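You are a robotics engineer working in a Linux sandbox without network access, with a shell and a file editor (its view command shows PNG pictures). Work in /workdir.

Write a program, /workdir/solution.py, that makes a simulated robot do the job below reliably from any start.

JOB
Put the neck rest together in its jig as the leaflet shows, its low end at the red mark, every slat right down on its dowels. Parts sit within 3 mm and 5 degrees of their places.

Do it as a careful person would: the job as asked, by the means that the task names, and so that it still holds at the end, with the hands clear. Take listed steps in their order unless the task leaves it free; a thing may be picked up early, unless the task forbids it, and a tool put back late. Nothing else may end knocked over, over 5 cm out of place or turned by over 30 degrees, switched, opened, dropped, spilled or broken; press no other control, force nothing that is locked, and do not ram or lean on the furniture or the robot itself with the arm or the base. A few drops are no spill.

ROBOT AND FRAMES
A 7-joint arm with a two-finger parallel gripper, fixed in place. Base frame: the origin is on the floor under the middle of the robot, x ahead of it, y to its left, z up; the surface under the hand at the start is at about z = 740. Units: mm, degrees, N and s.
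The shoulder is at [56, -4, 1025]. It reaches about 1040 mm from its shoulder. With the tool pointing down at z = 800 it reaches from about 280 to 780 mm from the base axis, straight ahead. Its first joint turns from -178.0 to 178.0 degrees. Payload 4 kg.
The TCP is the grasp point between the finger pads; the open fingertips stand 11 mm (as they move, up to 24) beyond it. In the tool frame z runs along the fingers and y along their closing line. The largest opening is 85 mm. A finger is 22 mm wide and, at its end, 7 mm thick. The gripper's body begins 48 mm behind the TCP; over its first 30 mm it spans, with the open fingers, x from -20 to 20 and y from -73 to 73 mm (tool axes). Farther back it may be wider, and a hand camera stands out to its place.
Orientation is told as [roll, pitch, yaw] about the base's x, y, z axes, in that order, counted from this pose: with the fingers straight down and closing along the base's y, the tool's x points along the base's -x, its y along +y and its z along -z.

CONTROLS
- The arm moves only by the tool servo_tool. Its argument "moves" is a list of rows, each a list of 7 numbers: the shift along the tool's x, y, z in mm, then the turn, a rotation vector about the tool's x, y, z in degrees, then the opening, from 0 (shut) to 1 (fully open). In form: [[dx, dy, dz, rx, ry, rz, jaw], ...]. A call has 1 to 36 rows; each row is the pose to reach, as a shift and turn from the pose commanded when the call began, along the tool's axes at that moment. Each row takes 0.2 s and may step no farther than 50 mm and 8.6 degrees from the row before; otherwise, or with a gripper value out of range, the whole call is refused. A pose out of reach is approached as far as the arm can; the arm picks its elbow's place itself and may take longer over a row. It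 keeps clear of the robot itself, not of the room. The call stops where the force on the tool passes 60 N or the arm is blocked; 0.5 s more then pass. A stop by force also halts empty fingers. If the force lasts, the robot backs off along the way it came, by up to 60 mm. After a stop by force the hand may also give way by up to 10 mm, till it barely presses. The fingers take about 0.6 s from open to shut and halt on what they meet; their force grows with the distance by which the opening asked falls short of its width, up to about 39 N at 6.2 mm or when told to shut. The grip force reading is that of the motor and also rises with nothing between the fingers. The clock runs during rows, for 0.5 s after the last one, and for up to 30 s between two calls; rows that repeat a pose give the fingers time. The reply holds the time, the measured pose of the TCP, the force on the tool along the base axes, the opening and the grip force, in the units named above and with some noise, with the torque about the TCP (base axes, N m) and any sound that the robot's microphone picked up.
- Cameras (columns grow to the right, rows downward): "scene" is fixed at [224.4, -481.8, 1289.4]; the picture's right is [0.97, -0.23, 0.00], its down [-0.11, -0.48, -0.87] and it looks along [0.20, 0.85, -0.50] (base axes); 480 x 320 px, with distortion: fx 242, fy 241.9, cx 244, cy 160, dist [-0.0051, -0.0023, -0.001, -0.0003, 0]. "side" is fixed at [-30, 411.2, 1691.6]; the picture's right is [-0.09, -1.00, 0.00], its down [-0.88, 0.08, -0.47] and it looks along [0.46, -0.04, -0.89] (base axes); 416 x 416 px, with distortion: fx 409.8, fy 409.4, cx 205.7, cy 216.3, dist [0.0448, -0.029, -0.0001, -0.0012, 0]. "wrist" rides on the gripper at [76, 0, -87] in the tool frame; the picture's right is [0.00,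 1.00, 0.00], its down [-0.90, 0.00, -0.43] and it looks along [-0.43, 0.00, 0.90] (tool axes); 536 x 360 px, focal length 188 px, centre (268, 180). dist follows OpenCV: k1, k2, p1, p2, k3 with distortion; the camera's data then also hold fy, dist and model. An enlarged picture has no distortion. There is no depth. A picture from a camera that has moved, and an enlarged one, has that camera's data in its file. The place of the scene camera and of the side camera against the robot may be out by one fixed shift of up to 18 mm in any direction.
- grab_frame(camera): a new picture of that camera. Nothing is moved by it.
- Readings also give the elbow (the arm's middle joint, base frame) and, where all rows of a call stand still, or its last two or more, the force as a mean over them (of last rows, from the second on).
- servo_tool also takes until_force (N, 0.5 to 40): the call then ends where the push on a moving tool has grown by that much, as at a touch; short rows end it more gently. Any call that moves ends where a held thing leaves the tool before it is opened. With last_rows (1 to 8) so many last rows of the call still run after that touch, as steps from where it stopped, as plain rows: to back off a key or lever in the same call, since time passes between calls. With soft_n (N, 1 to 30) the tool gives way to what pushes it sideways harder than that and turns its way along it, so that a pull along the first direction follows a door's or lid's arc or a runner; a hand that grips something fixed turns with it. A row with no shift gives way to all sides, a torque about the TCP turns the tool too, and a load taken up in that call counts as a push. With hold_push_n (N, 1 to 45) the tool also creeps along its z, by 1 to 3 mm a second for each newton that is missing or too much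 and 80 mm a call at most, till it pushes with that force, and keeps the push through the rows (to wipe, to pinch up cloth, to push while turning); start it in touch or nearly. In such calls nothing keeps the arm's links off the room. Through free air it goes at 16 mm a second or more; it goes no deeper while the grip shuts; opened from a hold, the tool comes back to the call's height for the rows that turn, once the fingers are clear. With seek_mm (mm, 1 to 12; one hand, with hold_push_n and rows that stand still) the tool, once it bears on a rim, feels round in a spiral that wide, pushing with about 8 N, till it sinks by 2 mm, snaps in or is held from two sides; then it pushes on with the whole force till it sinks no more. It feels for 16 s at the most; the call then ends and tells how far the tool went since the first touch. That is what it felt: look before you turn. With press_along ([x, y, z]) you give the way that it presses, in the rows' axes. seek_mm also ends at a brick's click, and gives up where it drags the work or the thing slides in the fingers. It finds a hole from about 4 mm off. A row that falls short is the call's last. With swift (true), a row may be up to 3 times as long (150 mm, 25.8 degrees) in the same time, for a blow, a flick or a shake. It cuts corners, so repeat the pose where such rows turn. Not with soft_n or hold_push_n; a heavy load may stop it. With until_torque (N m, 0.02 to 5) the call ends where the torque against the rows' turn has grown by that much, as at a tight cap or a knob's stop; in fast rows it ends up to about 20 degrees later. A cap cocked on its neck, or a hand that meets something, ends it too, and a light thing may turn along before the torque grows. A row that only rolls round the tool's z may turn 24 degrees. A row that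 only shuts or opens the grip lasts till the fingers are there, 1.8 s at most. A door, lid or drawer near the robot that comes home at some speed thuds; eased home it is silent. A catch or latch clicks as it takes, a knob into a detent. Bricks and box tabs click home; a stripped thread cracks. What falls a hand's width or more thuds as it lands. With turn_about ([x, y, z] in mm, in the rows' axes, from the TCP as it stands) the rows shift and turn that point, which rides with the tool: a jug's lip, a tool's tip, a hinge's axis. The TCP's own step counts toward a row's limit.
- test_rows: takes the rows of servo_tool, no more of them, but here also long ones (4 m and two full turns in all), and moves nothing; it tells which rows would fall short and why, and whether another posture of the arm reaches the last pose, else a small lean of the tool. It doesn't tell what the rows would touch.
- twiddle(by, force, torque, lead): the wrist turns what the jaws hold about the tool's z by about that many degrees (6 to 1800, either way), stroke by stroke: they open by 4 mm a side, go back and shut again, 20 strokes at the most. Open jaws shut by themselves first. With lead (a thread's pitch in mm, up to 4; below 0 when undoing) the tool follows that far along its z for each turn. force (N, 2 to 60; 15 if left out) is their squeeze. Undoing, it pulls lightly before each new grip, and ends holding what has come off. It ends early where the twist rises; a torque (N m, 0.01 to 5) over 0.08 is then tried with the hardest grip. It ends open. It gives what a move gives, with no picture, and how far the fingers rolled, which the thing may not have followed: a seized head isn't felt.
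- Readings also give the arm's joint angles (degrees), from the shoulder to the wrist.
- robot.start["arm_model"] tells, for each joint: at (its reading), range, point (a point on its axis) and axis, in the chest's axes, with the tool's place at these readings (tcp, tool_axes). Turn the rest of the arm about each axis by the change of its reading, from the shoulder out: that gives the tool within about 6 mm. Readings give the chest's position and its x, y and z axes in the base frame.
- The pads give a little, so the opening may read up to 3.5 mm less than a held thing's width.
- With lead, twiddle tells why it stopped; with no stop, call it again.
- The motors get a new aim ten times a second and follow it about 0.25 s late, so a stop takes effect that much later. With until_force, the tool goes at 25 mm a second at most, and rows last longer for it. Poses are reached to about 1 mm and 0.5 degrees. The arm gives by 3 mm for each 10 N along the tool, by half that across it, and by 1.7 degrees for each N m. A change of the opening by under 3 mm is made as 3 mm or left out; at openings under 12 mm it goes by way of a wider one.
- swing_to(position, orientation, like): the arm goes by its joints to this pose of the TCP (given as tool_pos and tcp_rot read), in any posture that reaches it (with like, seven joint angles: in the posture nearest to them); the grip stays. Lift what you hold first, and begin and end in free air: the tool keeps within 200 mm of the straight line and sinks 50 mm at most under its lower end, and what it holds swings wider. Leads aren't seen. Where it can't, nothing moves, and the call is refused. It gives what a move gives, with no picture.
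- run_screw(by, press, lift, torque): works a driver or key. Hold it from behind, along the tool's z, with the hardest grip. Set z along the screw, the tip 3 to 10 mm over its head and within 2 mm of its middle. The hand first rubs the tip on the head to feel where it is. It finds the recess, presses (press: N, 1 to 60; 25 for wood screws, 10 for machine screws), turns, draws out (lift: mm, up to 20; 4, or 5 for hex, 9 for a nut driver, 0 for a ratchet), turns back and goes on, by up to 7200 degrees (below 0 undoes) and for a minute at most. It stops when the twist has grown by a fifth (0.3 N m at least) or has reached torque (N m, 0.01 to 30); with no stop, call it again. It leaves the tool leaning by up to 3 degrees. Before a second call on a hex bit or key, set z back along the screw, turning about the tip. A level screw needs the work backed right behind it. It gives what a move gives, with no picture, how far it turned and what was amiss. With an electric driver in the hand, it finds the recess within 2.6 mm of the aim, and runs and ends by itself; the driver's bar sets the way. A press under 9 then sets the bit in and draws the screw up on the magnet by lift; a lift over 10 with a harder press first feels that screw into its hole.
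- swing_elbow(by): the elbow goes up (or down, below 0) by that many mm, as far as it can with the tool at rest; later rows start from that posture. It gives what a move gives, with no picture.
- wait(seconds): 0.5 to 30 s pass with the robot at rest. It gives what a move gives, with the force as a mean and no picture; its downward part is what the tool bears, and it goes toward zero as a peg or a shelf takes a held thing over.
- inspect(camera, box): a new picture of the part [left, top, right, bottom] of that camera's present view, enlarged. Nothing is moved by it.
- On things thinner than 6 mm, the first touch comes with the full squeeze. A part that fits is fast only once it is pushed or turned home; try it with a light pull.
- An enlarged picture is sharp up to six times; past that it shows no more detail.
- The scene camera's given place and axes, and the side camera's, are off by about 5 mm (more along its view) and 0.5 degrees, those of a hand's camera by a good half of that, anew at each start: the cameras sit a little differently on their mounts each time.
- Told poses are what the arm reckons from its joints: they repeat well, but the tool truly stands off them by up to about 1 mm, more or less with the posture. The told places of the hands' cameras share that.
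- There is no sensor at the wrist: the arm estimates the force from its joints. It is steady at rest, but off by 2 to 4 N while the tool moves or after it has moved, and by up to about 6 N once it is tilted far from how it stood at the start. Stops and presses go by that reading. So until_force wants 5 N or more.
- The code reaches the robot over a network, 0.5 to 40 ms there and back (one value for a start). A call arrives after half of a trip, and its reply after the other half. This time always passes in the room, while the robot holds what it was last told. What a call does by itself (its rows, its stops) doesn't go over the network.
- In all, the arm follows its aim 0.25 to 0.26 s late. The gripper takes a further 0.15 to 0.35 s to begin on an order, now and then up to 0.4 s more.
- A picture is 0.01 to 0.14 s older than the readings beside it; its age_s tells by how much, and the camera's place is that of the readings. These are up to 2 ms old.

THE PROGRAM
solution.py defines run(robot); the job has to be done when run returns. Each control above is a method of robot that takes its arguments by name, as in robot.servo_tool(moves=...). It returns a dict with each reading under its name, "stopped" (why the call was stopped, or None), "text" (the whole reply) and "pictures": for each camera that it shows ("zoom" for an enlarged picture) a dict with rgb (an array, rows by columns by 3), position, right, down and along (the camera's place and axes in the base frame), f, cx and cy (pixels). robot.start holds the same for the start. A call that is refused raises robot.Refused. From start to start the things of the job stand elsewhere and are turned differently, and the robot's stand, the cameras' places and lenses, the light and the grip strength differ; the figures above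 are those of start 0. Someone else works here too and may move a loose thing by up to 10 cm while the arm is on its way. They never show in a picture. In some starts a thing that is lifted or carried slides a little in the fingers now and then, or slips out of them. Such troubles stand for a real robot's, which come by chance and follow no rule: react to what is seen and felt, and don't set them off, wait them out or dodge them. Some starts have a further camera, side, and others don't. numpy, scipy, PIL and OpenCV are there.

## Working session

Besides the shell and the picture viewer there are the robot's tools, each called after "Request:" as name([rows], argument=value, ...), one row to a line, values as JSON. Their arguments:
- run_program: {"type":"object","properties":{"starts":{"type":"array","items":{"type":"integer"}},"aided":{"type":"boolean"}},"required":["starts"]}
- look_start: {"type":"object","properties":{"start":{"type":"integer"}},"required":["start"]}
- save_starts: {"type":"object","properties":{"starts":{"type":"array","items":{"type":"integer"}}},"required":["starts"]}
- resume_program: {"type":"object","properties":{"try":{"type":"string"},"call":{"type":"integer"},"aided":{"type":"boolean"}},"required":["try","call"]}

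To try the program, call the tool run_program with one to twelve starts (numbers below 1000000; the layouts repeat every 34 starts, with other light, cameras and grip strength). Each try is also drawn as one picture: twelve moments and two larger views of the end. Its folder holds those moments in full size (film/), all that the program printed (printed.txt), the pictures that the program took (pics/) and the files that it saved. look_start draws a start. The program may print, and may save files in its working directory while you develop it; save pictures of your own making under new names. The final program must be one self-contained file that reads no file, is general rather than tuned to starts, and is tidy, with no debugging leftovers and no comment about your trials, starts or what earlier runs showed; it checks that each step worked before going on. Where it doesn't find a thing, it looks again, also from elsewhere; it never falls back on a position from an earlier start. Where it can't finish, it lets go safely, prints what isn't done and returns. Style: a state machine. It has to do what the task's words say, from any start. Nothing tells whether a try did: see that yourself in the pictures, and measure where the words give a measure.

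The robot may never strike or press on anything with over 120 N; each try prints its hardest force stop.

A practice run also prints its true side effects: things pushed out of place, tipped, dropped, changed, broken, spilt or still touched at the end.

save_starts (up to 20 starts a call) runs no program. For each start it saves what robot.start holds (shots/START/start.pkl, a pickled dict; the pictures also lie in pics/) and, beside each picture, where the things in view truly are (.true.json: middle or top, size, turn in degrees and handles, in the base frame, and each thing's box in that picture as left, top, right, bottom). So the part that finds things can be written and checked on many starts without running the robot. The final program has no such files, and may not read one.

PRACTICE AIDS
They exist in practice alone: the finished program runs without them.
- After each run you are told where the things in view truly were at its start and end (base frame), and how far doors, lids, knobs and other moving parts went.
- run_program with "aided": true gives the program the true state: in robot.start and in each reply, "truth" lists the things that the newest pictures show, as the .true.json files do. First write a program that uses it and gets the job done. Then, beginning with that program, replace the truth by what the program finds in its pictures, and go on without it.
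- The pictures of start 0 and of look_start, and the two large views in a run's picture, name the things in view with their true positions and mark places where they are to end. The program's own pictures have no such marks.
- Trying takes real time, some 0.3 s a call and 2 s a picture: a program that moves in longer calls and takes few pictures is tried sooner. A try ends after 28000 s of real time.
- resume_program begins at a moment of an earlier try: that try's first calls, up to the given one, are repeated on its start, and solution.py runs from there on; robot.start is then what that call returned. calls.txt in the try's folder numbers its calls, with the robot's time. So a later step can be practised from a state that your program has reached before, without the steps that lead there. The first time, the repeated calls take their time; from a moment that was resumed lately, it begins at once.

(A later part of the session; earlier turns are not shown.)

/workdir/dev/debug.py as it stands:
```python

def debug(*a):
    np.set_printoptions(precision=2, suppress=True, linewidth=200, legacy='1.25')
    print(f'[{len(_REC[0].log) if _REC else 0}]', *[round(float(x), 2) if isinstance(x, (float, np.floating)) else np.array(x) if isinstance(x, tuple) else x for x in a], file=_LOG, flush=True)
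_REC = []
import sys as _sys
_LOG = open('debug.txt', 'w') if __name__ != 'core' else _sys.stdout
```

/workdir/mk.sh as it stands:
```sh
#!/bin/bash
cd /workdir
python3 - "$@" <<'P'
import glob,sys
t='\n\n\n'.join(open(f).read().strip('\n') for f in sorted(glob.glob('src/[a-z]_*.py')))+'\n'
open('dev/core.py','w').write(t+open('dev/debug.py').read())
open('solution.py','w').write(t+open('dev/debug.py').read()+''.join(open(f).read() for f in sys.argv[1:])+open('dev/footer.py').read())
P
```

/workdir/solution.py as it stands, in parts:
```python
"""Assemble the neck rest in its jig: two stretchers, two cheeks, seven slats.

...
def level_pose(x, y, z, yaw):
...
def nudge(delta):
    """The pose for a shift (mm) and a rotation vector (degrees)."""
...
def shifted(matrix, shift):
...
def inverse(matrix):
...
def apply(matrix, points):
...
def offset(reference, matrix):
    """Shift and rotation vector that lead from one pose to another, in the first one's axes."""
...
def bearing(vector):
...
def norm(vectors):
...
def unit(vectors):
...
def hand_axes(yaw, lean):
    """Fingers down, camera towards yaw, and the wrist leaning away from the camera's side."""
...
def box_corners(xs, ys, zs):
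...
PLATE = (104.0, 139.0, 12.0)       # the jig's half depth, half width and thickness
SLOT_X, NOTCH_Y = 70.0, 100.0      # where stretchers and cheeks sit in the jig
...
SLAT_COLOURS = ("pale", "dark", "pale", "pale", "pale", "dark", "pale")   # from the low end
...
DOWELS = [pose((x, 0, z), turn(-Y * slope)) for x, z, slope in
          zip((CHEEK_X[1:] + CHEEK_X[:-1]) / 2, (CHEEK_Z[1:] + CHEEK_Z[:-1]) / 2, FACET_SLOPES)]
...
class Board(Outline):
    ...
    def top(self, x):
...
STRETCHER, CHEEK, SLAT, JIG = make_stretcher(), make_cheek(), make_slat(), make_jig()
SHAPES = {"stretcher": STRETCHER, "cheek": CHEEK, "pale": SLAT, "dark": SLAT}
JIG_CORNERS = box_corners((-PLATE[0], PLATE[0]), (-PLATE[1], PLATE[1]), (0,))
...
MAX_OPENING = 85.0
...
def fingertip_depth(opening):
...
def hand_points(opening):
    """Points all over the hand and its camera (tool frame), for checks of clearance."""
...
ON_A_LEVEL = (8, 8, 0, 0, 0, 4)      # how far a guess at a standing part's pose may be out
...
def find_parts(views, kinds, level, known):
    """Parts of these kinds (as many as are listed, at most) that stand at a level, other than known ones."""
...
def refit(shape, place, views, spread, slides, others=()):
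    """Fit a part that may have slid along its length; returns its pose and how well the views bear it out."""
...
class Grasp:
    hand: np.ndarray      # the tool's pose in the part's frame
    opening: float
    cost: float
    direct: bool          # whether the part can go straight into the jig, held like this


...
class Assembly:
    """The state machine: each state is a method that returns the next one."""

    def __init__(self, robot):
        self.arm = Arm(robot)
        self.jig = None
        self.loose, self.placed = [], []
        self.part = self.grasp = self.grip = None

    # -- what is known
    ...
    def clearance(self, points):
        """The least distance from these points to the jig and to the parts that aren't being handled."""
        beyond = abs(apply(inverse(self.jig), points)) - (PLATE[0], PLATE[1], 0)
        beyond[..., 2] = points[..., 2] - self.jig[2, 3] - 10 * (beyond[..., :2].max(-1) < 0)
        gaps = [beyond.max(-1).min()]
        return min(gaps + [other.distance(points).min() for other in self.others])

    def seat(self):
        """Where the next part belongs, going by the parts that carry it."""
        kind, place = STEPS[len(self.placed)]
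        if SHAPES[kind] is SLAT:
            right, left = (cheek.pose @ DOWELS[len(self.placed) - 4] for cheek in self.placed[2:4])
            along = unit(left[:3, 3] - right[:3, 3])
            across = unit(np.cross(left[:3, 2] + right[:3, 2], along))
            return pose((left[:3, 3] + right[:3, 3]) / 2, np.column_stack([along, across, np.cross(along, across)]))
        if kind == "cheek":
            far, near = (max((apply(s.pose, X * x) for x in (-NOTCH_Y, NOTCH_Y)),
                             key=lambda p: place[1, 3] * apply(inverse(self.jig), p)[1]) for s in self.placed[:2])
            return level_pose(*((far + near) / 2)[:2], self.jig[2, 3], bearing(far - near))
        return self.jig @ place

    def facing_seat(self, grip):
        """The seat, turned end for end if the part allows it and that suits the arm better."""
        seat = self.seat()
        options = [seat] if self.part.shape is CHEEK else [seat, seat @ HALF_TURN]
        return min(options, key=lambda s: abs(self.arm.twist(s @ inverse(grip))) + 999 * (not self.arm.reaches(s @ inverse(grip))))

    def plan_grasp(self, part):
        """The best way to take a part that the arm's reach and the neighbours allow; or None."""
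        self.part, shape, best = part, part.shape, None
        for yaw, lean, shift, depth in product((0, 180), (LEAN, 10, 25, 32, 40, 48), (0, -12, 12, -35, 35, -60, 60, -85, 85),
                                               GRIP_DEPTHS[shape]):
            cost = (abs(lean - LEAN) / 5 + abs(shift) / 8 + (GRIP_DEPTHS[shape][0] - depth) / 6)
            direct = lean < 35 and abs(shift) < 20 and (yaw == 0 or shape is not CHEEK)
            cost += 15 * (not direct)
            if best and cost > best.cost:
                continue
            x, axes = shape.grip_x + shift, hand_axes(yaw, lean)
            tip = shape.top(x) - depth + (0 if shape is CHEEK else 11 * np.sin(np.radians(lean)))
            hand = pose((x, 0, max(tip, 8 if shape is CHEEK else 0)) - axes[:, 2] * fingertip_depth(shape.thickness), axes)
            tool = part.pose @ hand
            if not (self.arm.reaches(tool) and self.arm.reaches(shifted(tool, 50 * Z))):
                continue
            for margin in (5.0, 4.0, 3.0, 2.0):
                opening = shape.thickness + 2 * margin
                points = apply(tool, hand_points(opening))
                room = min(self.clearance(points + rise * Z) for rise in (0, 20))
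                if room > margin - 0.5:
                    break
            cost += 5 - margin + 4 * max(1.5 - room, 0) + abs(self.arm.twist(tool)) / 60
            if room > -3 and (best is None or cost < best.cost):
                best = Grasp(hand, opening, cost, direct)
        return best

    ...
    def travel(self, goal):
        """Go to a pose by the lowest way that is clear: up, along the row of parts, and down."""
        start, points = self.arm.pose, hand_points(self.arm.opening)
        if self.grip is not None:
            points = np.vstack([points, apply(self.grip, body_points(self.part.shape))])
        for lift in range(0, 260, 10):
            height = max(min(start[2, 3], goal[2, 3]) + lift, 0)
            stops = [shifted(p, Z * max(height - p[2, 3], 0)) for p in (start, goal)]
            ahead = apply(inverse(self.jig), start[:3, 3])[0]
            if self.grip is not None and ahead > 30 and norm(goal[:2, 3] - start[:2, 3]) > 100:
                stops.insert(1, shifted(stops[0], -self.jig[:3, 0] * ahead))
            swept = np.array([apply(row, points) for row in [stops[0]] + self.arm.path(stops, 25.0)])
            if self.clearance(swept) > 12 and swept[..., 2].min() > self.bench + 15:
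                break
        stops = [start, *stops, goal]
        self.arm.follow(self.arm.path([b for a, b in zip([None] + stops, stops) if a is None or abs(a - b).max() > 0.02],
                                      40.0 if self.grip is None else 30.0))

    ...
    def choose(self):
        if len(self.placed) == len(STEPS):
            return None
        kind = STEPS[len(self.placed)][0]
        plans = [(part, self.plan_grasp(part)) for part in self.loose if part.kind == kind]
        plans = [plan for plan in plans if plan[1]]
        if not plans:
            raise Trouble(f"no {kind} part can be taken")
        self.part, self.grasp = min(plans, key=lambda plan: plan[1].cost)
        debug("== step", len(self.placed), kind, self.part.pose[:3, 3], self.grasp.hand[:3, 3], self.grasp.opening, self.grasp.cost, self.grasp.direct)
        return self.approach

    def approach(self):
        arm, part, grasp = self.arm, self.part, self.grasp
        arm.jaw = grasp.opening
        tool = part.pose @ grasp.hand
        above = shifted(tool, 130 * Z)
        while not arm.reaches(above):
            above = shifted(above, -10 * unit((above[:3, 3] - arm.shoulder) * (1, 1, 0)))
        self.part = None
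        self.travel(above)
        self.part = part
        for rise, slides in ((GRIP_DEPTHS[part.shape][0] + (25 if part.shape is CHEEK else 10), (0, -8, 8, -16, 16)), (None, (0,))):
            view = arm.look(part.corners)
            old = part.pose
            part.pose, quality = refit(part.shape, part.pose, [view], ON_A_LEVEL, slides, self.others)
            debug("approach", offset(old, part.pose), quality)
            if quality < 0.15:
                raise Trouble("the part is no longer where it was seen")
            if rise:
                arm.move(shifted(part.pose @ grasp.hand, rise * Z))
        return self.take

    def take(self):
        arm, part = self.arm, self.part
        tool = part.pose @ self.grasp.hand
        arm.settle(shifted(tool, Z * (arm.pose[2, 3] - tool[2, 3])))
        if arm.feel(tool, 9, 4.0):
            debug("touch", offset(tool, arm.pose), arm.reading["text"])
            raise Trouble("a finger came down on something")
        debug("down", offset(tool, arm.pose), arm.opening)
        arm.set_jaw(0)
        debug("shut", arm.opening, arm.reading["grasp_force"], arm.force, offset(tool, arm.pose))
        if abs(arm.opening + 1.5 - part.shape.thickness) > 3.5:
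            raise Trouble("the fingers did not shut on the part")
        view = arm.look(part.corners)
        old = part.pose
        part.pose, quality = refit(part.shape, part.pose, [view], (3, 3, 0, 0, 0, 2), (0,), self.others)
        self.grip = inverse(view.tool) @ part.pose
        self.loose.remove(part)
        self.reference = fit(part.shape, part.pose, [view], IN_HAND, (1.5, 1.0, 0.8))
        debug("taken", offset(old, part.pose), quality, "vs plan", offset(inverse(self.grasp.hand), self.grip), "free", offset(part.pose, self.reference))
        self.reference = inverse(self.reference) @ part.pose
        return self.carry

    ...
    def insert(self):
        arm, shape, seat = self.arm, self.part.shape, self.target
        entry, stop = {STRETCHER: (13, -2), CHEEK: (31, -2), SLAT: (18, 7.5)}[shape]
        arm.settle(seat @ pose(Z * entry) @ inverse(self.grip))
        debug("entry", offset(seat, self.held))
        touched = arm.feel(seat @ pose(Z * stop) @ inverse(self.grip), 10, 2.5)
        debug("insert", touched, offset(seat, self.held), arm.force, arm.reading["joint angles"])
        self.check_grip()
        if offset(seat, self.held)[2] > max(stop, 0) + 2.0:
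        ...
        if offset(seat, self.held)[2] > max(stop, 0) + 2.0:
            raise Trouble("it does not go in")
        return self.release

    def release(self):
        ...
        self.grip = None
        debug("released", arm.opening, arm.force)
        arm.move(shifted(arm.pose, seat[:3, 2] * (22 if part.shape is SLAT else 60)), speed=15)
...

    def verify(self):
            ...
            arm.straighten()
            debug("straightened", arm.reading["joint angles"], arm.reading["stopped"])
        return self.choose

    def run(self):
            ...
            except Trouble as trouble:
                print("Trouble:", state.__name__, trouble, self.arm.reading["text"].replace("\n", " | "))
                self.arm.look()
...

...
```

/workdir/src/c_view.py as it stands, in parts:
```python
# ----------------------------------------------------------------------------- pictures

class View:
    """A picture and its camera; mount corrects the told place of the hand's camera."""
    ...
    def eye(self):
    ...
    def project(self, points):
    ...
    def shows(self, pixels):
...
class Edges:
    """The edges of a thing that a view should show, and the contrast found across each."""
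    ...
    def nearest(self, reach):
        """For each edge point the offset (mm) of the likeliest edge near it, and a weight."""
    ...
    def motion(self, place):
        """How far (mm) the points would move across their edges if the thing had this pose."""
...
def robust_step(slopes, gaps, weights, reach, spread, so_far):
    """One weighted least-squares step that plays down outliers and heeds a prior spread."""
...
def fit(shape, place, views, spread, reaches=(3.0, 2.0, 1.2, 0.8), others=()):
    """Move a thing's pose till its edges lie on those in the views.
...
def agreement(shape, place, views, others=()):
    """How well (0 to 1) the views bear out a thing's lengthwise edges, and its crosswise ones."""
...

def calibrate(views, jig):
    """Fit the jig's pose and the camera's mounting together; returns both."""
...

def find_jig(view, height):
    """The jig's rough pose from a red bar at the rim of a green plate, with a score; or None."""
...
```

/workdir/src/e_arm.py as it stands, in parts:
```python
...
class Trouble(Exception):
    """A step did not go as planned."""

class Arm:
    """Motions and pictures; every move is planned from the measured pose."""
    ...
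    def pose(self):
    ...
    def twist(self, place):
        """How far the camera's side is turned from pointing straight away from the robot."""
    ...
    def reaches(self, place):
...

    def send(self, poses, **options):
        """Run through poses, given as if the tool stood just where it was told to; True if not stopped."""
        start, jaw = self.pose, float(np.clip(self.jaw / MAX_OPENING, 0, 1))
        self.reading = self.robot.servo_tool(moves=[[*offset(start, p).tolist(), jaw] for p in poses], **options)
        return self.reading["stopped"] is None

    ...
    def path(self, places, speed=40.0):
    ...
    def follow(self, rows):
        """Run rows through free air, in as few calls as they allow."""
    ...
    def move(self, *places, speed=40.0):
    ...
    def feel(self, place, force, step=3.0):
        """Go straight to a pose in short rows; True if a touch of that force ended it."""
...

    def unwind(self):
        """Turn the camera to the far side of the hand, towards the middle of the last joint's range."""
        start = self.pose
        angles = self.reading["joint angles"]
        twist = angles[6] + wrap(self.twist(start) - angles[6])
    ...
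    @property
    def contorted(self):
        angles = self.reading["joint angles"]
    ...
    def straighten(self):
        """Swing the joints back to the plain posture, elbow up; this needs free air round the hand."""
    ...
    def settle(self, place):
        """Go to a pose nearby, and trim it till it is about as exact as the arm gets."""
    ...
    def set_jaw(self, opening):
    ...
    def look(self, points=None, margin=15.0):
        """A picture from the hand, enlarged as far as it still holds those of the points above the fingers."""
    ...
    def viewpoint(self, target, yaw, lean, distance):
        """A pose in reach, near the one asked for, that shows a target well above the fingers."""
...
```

View /workdir/view/a.png

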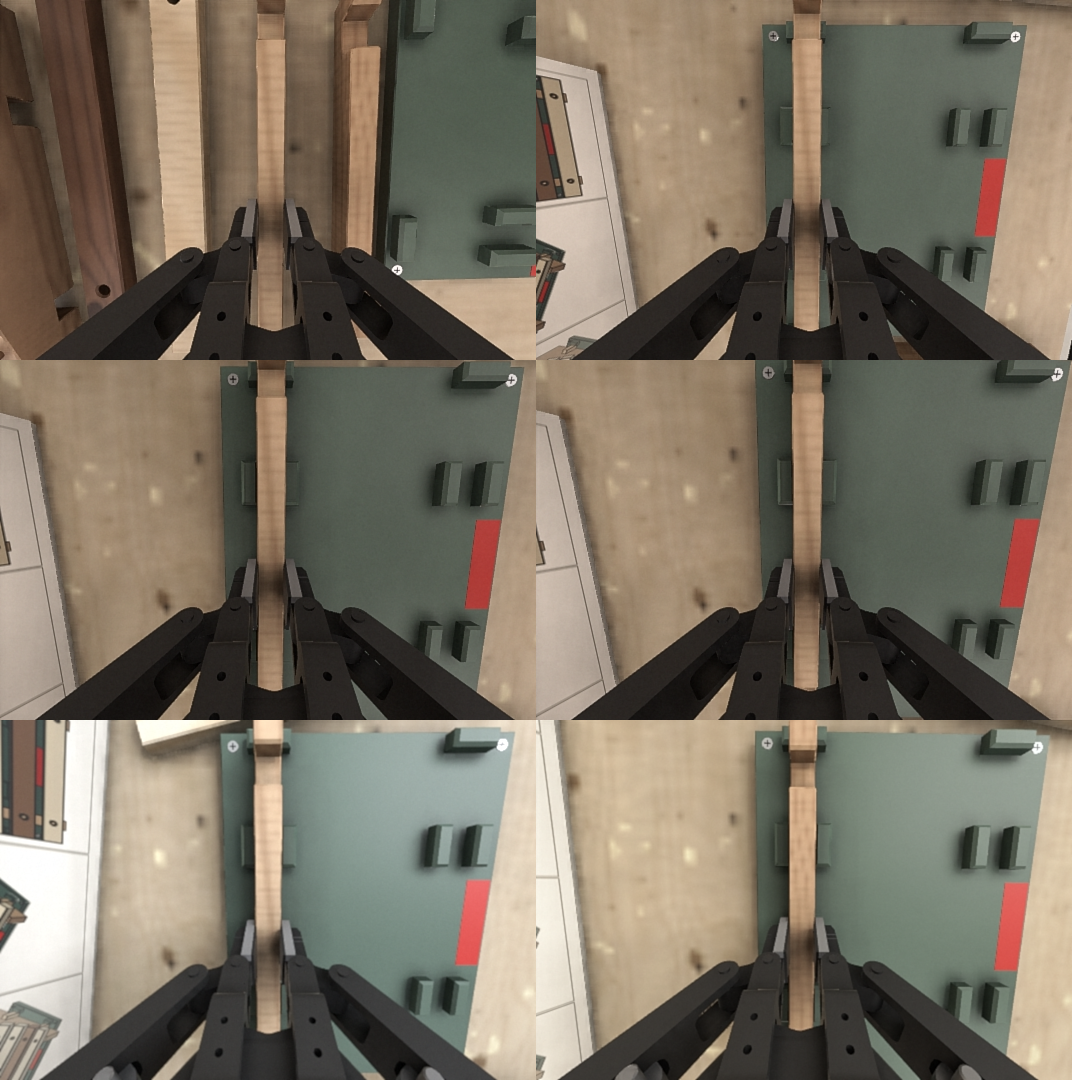

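```bash
cd /workdir && python3 - <<'P'
import re
t=open('src/c_view.py').read()
a=t.index('def calibrate'); b=t.index('def find_jig')
t=t[:a]+'''def calibrate(views, jig, height_spread):
    """Fit the jig's pose and the camera's mounting together, allowing for the arm's error in each view."""
    mount_spread, arm_spread = (3, 3, 5, 0.25, 0.25, 0.25), (0.5, 0.5, 0.5, 0.08, 0.08, 0.08)
    spread = np.r_[50, 50, height_spread, 0, 0, 20, mount_spread, np.tile(arm_spread, len(views))]
    delta = np.zeros(len(spread))

    def arrange(values):
        for view, own in zip(views, values[12:].reshape(-1, 6)):
            view.mount = nudge(values[6:12] + own)
        return jig @ nudge(values[:6])

    for reach in (10.0, 7.0, 5.0, 3.5, 2.5, 1.8, 1.5, 1.5):
        edges = [e for e in (Edges(view, JIG, arrange(delta), 1.5 * reach) for view in views) if e.count]
        if not edges:
            break
        gaps, weights = np.hstack([e.nearest(reach) for e in edges])
        slopes = np.array([np.hstack([e.motion(arrange(delta + 0.01 * axis)) for e in edges])
                           for axis in np.eye(len(delta))[:12]]).T / 0.01
        owners = np.repeat([views.index(e.view) for e in edges], [e.count for e in edges])
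        slopes = np.hstack([slopes] + [slopes[:, 6:] * (owners == k)[:, None] for k in range(len(views))])
        delta += robust_step(slopes, gaps, weights / 4, reach, spread, delta)
    return arrange(delta), nudge(delta[6:12])


'''+t[b:]
open('src/c_view.py','w').write(t)

t=open('src/e_arm.py').read()
t=t.replace('''class Arm:''','''class Dropped(Trouble):
    """The held part has left the fingers."""


class Arm:''')
t=t.replace('''**options)
        return self.reading["stopped"] is None
''','''**options)
        if "left the tool" in (self.reading["stopped"] or ""):
            raise Dropped("it slipped out of the fingers")
        return self.reading["stopped"] is None
''')
t=t.replace('''    def unwind(self):''','''    def probe(self, surface, force):
        """Press the shut fingertips on a surface (the xy plane of a pose); returns their height over it."""
        tips = box_corners((-11, 11), (0,), (fingertip_depth(0),))
        height = apply(inverse(surface) @ self.pose, tips)[:, 2].min()
        self.feel(shifted(self.pose, -surface[:3, 2] * (height + 9)), force, 2.5)
        height = apply(inverse(surface) @ self.pose, tips)[:, 2].min()
        self.move(shifted(self.pose, surface[:3, 2] * 30), speed=20)
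        return height

    def unwind(self):''')
open('src/e_arm.py','w').write(t)
P
cat > src/f_job.py <<'P'
# ----------------------------------------------------------------------------- the job

STEPS = ([("stretcher", level_pose(x, 0, 0, 90)) for x in (SLOT_X, -SLOT_X)]
         + [("cheek", level_pose(0, y, 0, 0)) for y in (-NOTCH_Y, NOTCH_Y)]
         + [(colour, dowel @ level_pose(0, 0, 0, 90)) for colour, dowel in zip(SLAT_COLOURS, DOWELS)])
SEARCH = [[(40, 430), (40, 270)], [(40, -270), (40, -430)], [(140, 500), (140, 350)], [(140, -350), (140, -500)],
          [(-40, 560), (-40, 200)], [(-40, -200), (-40, -560)]]      # pairs of spots to look at, in the jig's frame
GRIP_DEPTHS = {STRETCHER: (20.0, 16.0), CHEEK: (34.0, 28.0, 22.0), SLAT: (13.0,)}
HALF_TURN = level_pose(0, 0, 0, 180)
LEAN = 18.0
IN_HAND = (6, 0.3, 3, 0.3, 4, 0.4)


@dataclass
class Grasp:
    hand: np.ndarray      # the tool's pose in the part's frame
    opening: float
    cost: float
    direct: bool          # whether the part can go straight into the jig, held like this


def body_points(shape):
    xs = np.linspace(-shape.half_length, shape.half_length, 29)
    return np.array([(x, side * shape.thickness / 2, z) for x in xs for side in (-1, 1) for z in (0, shape.top(x))])


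class Assembly:
    """The state machine: each state is a method that returns the next one."""

    def __init__(self, robot):
        self.arm = Arm(robot)
        self.jig = None
        self.loose, self.placed = [], []
        self.part = self.grasp = self.grip = None
        self.troubles = 0

    # -- what is known

    @property
    def bench(self):
        return self.jig[2, 3] - PLATE[2]

    @property
    def facing(self):
        return bearing(self.jig[:3, 0])

    @property
    def others(self):
        return [part for part in self.loose + self.placed if part is not self.part]

    @property
    def held(self):
        return self.arm.pose @ self.grip

    def clearance(self, points):
        """The least distance from these points to the jig and to the parts that aren't being handled."""
        beyond = abs(apply(inverse(self.jig), points)) - (PLATE[0], PLATE[1], 0)
        beyond[..., 2] = points[..., 2] - self.jig[2, 3] - 10 * (beyond[..., :2].max(-1) < 0)
        gaps = [beyond.max(-1).min()]
        return min(gaps + [other.distance(points).min() for other in self.others])

    def seat(self):
        """Where the next part belongs, going by the parts that carry it."""
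        kind, place = STEPS[len(self.placed)]
        if SHAPES[kind] is SLAT:
            right, left = (cheek.pose @ DOWELS[len(self.placed) - 4] for cheek in self.placed[2:4])
            along = unit(left[:3, 3] - right[:3, 3])
            across = unit(np.cross(left[:3, 2] + right[:3, 2], along))
            return pose((left[:3, 3] + right[:3, 3]) / 2, np.column_stack([along, across, np.cross(along, across)]))
        if kind == "cheek":
            far, near = (max((apply(s.pose, X * x) for x in (-NOTCH_Y, NOTCH_Y)),
                             key=lambda p: place[1, 3] * apply(inverse(self.jig), p)[1]) for s in self.placed[:2])
            return level_pose(*((far + near) / 2)[:2], self.jig[2, 3], bearing(far - near))
        return self.jig @ place

    def facing_seat(self, grip):
        """The seat, turned end for end if the part allows it and that suits the arm better."""
        seat = self.seat()
        options = [seat] if self.part.shape is CHEEK else [seat, seat @ HALF_TURN]
        return min(options, key=lambda s: abs(self.arm.twist(s @ inverse(grip))) + 999 * (not self.arm.reaches(s @ inverse(grip))))

    def plan_grasp(self, part):
        """The best way to take a part that the arm's reach and the neighbours allow; or None."""
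        self.part, shape, best = part, part.shape, None
        for yaw, lean, shift, depth in product((0, 180), (LEAN, 10, 25, 32, 40, 48), (0, -12, 12, -35, 35, -60, 60, -85, 85),
                                               GRIP_DEPTHS[shape]):
            cost = (abs(lean - LEAN) / 5 + abs(shift) / 8 + (GRIP_DEPTHS[shape][0] - depth) / 6)
            direct = lean < 35 and abs(shift) < 20 and (yaw == 0 or shape is not CHEEK)
            cost += 15 * (not direct) + norm(part.pose[:3, 3] - self.jig[:3, 3]) / 100
            if best and cost > best.cost:
                continue
            x, axes = shape.grip_x + shift, hand_axes(yaw, lean)
            tip = shape.top(x) - depth + (0 if shape is CHEEK else 11 * np.sin(np.radians(lean)))
            hand = pose((x, 0, max(tip, 8 if shape is CHEEK else 0)) - axes[:, 2] * fingertip_depth(shape.thickness), axes)
            tool = part.pose @ hand
            if not (self.arm.reaches(tool) and self.arm.reaches(shifted(tool, 50 * Z))):
                continue
            for margin in (5.0, 4.0, 3.0, 2.0):
                opening = shape.thickness + 2 * margin
                points = apply(tool, hand_points(opening))
                room = min(self.clearance(points + rise * Z) for rise in (0, 20))
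                if room > margin - 0.5:
                    break
            cost += 5 - margin + 4 * max(1.5 - room, 0) + abs(self.arm.twist(tool)) / 60
            if room > -3 and (best is None or cost < best.cost):
                best = Grasp(hand, opening, cost, direct)
        return best

    # -- motions

    def travel(self, goal):
        """Go to a pose by the lowest way that is clear: up, along the row of parts, and down."""
        start, points = self.arm.pose, hand_points(self.arm.opening)
        if self.grip is not None:
            points = np.vstack([points, apply(self.grip, body_points(self.part.shape))])
        for lift in range(0, 260, 10):
            height = max(min(start[2, 3], goal[2, 3]) + lift, 0)
            stops = [shifted(p, Z * max(height - p[2, 3], 0)) for p in (start, goal)]
            ahead = apply(inverse(self.jig), start[:3, 3])[0]
            if self.grip is not None and ahead > 30 and norm(goal[:2, 3] - start[:2, 3]) > 100:
                stops.insert(1, shifted(stops[0], -self.jig[:3, 0] * ahead))
            swept = np.array([apply(row, points) for row in [stops[0]] + self.arm.path(stops, 25.0)])
            if self.clearance(swept) > 12 and swept[..., 2].min() > self.bench + 15:
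                break
        stops = [start, *stops, goal]
        self.arm.follow(self.arm.path([b for a, b in zip([None] + stops, stops) if a is None or abs(a - b).max() > 0.02],
                                      40.0 if self.grip is None else 20.0 if self.part.shape is CHEEK else 30.0))

    def view_from(self, target, yaw, lean, distance, points):
        self.travel(self.arm.viewpoint(target, yaw, lean, distance))
        return self.arm.look(points)

    # -- states

    def locate_jig(self):
        arm = self.arm
        arm.unwind()
        level = 752.0
        found = [find_jig(View(picture, opening=MAX_OPENING if name == "wrist" else None), level)
                 for name, picture in arm.robot.start["pictures"].items()]
        jig = max(filter(None, found), key=lambda f: f[1])[0]
        arm.move(arm.viewpoint(jig[:3, 3], bearing(jig[:3, 0]), 15, 330))
        views = [arm.look()]
        jig = fit(JIG, find_jig(views[0], level)[0], views, (20, 20, 0, 0, 0, 8), (20, 14, 10, 6, 4))
        for yaw, lean, distance in ((0, 35, 270), (-85, 20, 300), (-70, -5, 290), (0, -10, 290), (70, -5, 290),
                                    (85, 20, 300), (0, 10, 230)):
            arm.move(arm.viewpoint(jig[:3, 3], bearing(jig[:3, 0]) + yaw, lean, distance))
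            views.append(arm.look(apply(jig, JIG_CORNERS)))
        jig, arm.mount = calibrate(views, jig, 50)
        debug("jig0", jig[:3, 3], bearing(jig[:3, 0]), offset(np.eye(4), arm.mount), agreement(JIG, jig, views))
        arm.jaw = 0
        arm.move(jig @ pose(45 * Z, hand_axes(0, LEAN)))
        self.jig, arm.mount = calibrate(views, shifted(jig, Z * arm.probe(jig, 8)), 0.1)
        arm.jaw = 40
        debug("jig", self.jig[:3, 3], self.facing, offset(np.eye(4), arm.mount), agreement(JIG, self.jig, views))
        return self.survey

    def survey(self):
        self.part, self.loose = None, []
        wanted = [kind for kind, _ in STEPS[len(self.placed):]]
        for spots in SEARCH:
            views = [self.view_from(apply(self.jig, (x, y, 0)), self.facing, 15, 500,
                                    apply(self.jig, box_corners((x - 220, x + 230), (y - 240, y + 240), (0, 60))))
                     for x, y in spots]
            for part in find_parts(views, wanted, self.bench, self.others):
                self.loose.append(part)
                wanted.remove(part.kind)
            if not wanted:
                break
        debug("survey", [(p.kind, apply(inverse(self.jig), p.pose[:3, 3]).round().tolist()) for p in self.loose], wanted)
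        return self.choose

    def choose(self):
        if len(self.placed) == len(STEPS):
            return None
        kind = STEPS[len(self.placed)][0]
        plans = [(part, self.plan_grasp(part)) for part in self.loose if part.kind == kind]
        plans = [plan for plan in plans if plan[1]]
        if not plans:
            self.troubles = 99
            raise Trouble(f"no {kind} part can be taken")
        self.part, self.grasp = min(plans, key=lambda plan: plan[1].cost)
        debug("== step", len(self.placed), kind, self.part.pose[:3, 3], self.grasp.hand[:3, 3], self.grasp.opening, self.grasp.cost, self.grasp.direct)
        if not self.grasp.direct:
            self.troubles = 99
            raise Trouble("not direct")
        return self.approach

    def approach(self):
        arm, part, grasp = self.arm, self.part, self.grasp
        arm.jaw = grasp.opening
        tool = part.pose @ grasp.hand
        above = shifted(tool, 130 * Z)
        while not arm.reaches(above):
            above = shifted(above, -10 * unit((above[:3, 3] - arm.shoulder) * (1, 1, 0)))
        self.part = None
        self.travel(above)
        self.part = part
        for rise, slides in ((GRIP_DEPTHS[part.shape][0] + (25 if part.shape is CHEEK else 10), (0, -8, 8, -16, 16)), (None, (0,))):
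            view = arm.look(part.corners)
            old = part.pose
            part.pose, quality = refit(part.shape, part.pose, [view], ON_A_LEVEL, slides, self.others)
            debug("approach", offset(old, part.pose), quality)
            if quality < 0.15:
                raise Trouble("the part is no longer where it was seen")
            if rise:
                arm.move(shifted(part.pose @ grasp.hand, rise * Z))
        return self.take

    def take(self):
        arm, part = self.arm, self.part
        tool = part.pose @ self.grasp.hand
        arm.settle(shifted(tool, Z * (arm.pose[2, 3] - tool[2, 3])))
        if arm.feel(tool, 9, 4.0):
            debug("touch", offset(tool, arm.pose), arm.reading["text"])
            raise Trouble("a finger came down on something")
        debug("down", offset(tool, arm.pose), arm.opening)
        arm.set_jaw(0)
        debug("shut", arm.opening, arm.reading["grasp_force"], arm.force, offset(tool, arm.pose))
        if abs(arm.opening + 1.5 - part.shape.thickness) > 3.5:
            raise Trouble("the fingers did not shut on the part")
        view = arm.look(part.corners)
        old = part.pose
        part.pose, quality = refit(part.shape, part.pose, [view], (3, 3, 0, 0, 0, 2), (0,), self.others)
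        self.grip = inverse(view.tool) @ part.pose
        self.loose.remove(part)
        self.reference = fit(part.shape, part.pose, [view], IN_HAND, (1.5, 1.0, 0.8))
        debug("taken", offset(old, part.pose), quality, "vs plan", offset(inverse(self.grasp.hand), self.grip), "free", offset(part.pose, self.reference))
        debug_held(self)
        self.reference = inverse(self.reference) @ part.pose
        return self.carry

    def check_grip(self):
        view = self.arm.look(apply(self.held, self.part.shape.corners))
        place, quality = refit(self.part.shape, view.tool @ self.grip @ inverse(self.reference), [view], IN_HAND, (0, -8, 8))
        grip = inverse(view.tool) @ place @ self.reference
        face = body_points(self.part.shape)
        before, after = (view.project(apply(view.tool @ g, face)) for g in (self.grip, grip))
        moved = norm(after - before)[view.shows(before)].max() * 110 / view.focal
        debug("in hand", offset(self.grip, grip), quality, self.arm.opening, "moved", moved)
        debug_held(self)
        if moved > 3.0:
            self.grip = grip
        return view

    def carry(self):
        seat = self.facing_seat(self.grip)
        self.target = seat
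        rise = {STRETCHER: 26, CHEEK: 42, SLAT: 32}[self.part.shape]
        self.travel(seat @ pose(Z * rise) @ inverse(self.grip))
        self.check_grip()
        return self.insert

    def insert(self):
        arm, shape, seat = self.arm, self.part.shape, self.target
        entry, stop = {STRETCHER: (13, -2), CHEEK: (31, -2), SLAT: (18, 7.5)}[shape]
        arm.settle(seat @ pose(Z * entry) @ inverse(self.grip))
        debug("entry", offset(seat, self.held))
        touched = arm.feel(seat @ pose(Z * stop) @ inverse(self.grip), 10, 2.5)
        debug("insert", touched, offset(seat, self.held), arm.force, arm.reading["joint angles"])
        self.check_grip()
        if offset(seat, self.held)[2] > max(stop, 0) + 2.0:
            touched = arm.feel(seat @ pose(Z * stop) @ inverse(self.grip), 22, 2.5)
            debug("insert2", touched, offset(seat, self.held), arm.force)
        if offset(seat, self.held)[2] > max(stop, 0) + 4.0:
            self.troubles = 99
            raise Trouble("it does not go in")
        return self.release

    def release(self):
        arm, part, seat = self.arm, self.part, self.target
        arm.set_jaw(part.shape.thickness + (3 if part.shape is SLAT else 8))
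        self.grip = None
        debug("released", arm.opening, arm.force)
        arm.move(shifted(arm.pose, seat[:3, 2] * {SLAT: 22, STRETCHER: 36, CHEEK: 60}[part.shape]), speed=15)
        part.pose = seat
        if part.shape is not CHEEK:
            arm.set_jaw(0)
            height = arm.probe(seat @ pose(Z * part.shape.height), 15)
            debug("pressed", height)
            if abs(height) > 2.5:
                self.troubles = 99
                raise Trouble("it is not right down")
        return self.verify

    def verify(self):
        arm, part = self.arm, self.part
        arm.jaw = 40
        self.placed.append(part)
        self.part = None
        view = self.view_from(apply(part.pose, Z * part.shape.top(0)), bearing(arm.pose[:3, 0]), 15, 300, part.corners)
        self.part = part
        free = fit(part.shape, part.pose, [view], (3, 3, 3, 1, 2, 2), (4, 2.5, 1.5, 1.0), self.others)
        place, quality = refit(part.shape, part.pose, [view], (3, 3, 0, 0, 0, 2), (0,), self.others)
        debug("verify", offset(part.pose, place), quality, "free", offset(part.pose, free))
        part.pose = place
        if arm.contorted:
            debug("contorted", arm.reading["joint angles"])
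            arm.move(pose(self.jig[:3, 3] + 340 * Z, hand_axes(bearing(arm.pose[:3, 0]), 0)))
            arm.straighten()
            debug("straightened", arm.reading["joint angles"], arm.reading["stopped"])
        return self.choose

    def recover(self):
        arm = self.arm
        spot = (self.part.pose if self.grip is None else self.held)[:3, 3] * (1, 1, 0) + Z * (self.bench + 20)
        debug("spot", spot)
        self.grip = None
        arm.jaw = max(arm.opening + 8, 30)
        arm.move(shifted(arm.pose, 60 * Z))
        self.part = None
        for yaw, lean in ((0, 15), (-50, 25), (50, 25)):
            self.view_from(spot, self.facing + yaw, lean, 400, spot + box_corners((-170, 170), (-170, 170), (0, 60)))
        return self.survey

    def run(self):
        state = self.locate_jig
        while state:
            try:
                state = state()
            except Trouble as trouble:
                debug("TROUBLE", state.__name__, trouble, self.arm.reading["text"].replace("\n", " | "))
                print("Trouble:", len(self.placed), state.__name__, trouble)
                if self.grip is not None:
                    debug_held(self)
                self.arm.look()
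                self.troubles += 1
                if self.troubles > 5 or (self.grip is not None and not isinstance(trouble, Dropped)):
                    self.arm.robot.grab_frame(camera="scene")
                    return
                state = self.recover


def run(robot):
    Assembly(robot).run()
P
cat >> dev/debug.py <<'P'


def debug_held(job):
    held = job.held
    debug("HELD", job.part.kind, apply(held, Z * job.part.shape.height / 2), bearing(held[:3, 0]), np.degrees(np.arccos(held[2, 2])))
    for n, kw, r in _REC[0].log[::-1][:1]:
        for t in r.get("truth", {}).get("things", []) if isinstance(r.get("truth"), dict) else r.get("truth", []):
            d = np.array(t.get("centre", (0, 0, 0))) - apply(held, Z * job.part.shape.height / 2)
            if norm(d) < 28:
                debug("   truth", t["name"], "in part", d @ held[:3, :3], "in tool", d @ job.arm.pose[:3, :3], t["yaw"], t["tilt"])
P
./mk.sh && python3 -c "import ast;ast.parse(open('solution.py').read())"
```

```text
(no output)
```

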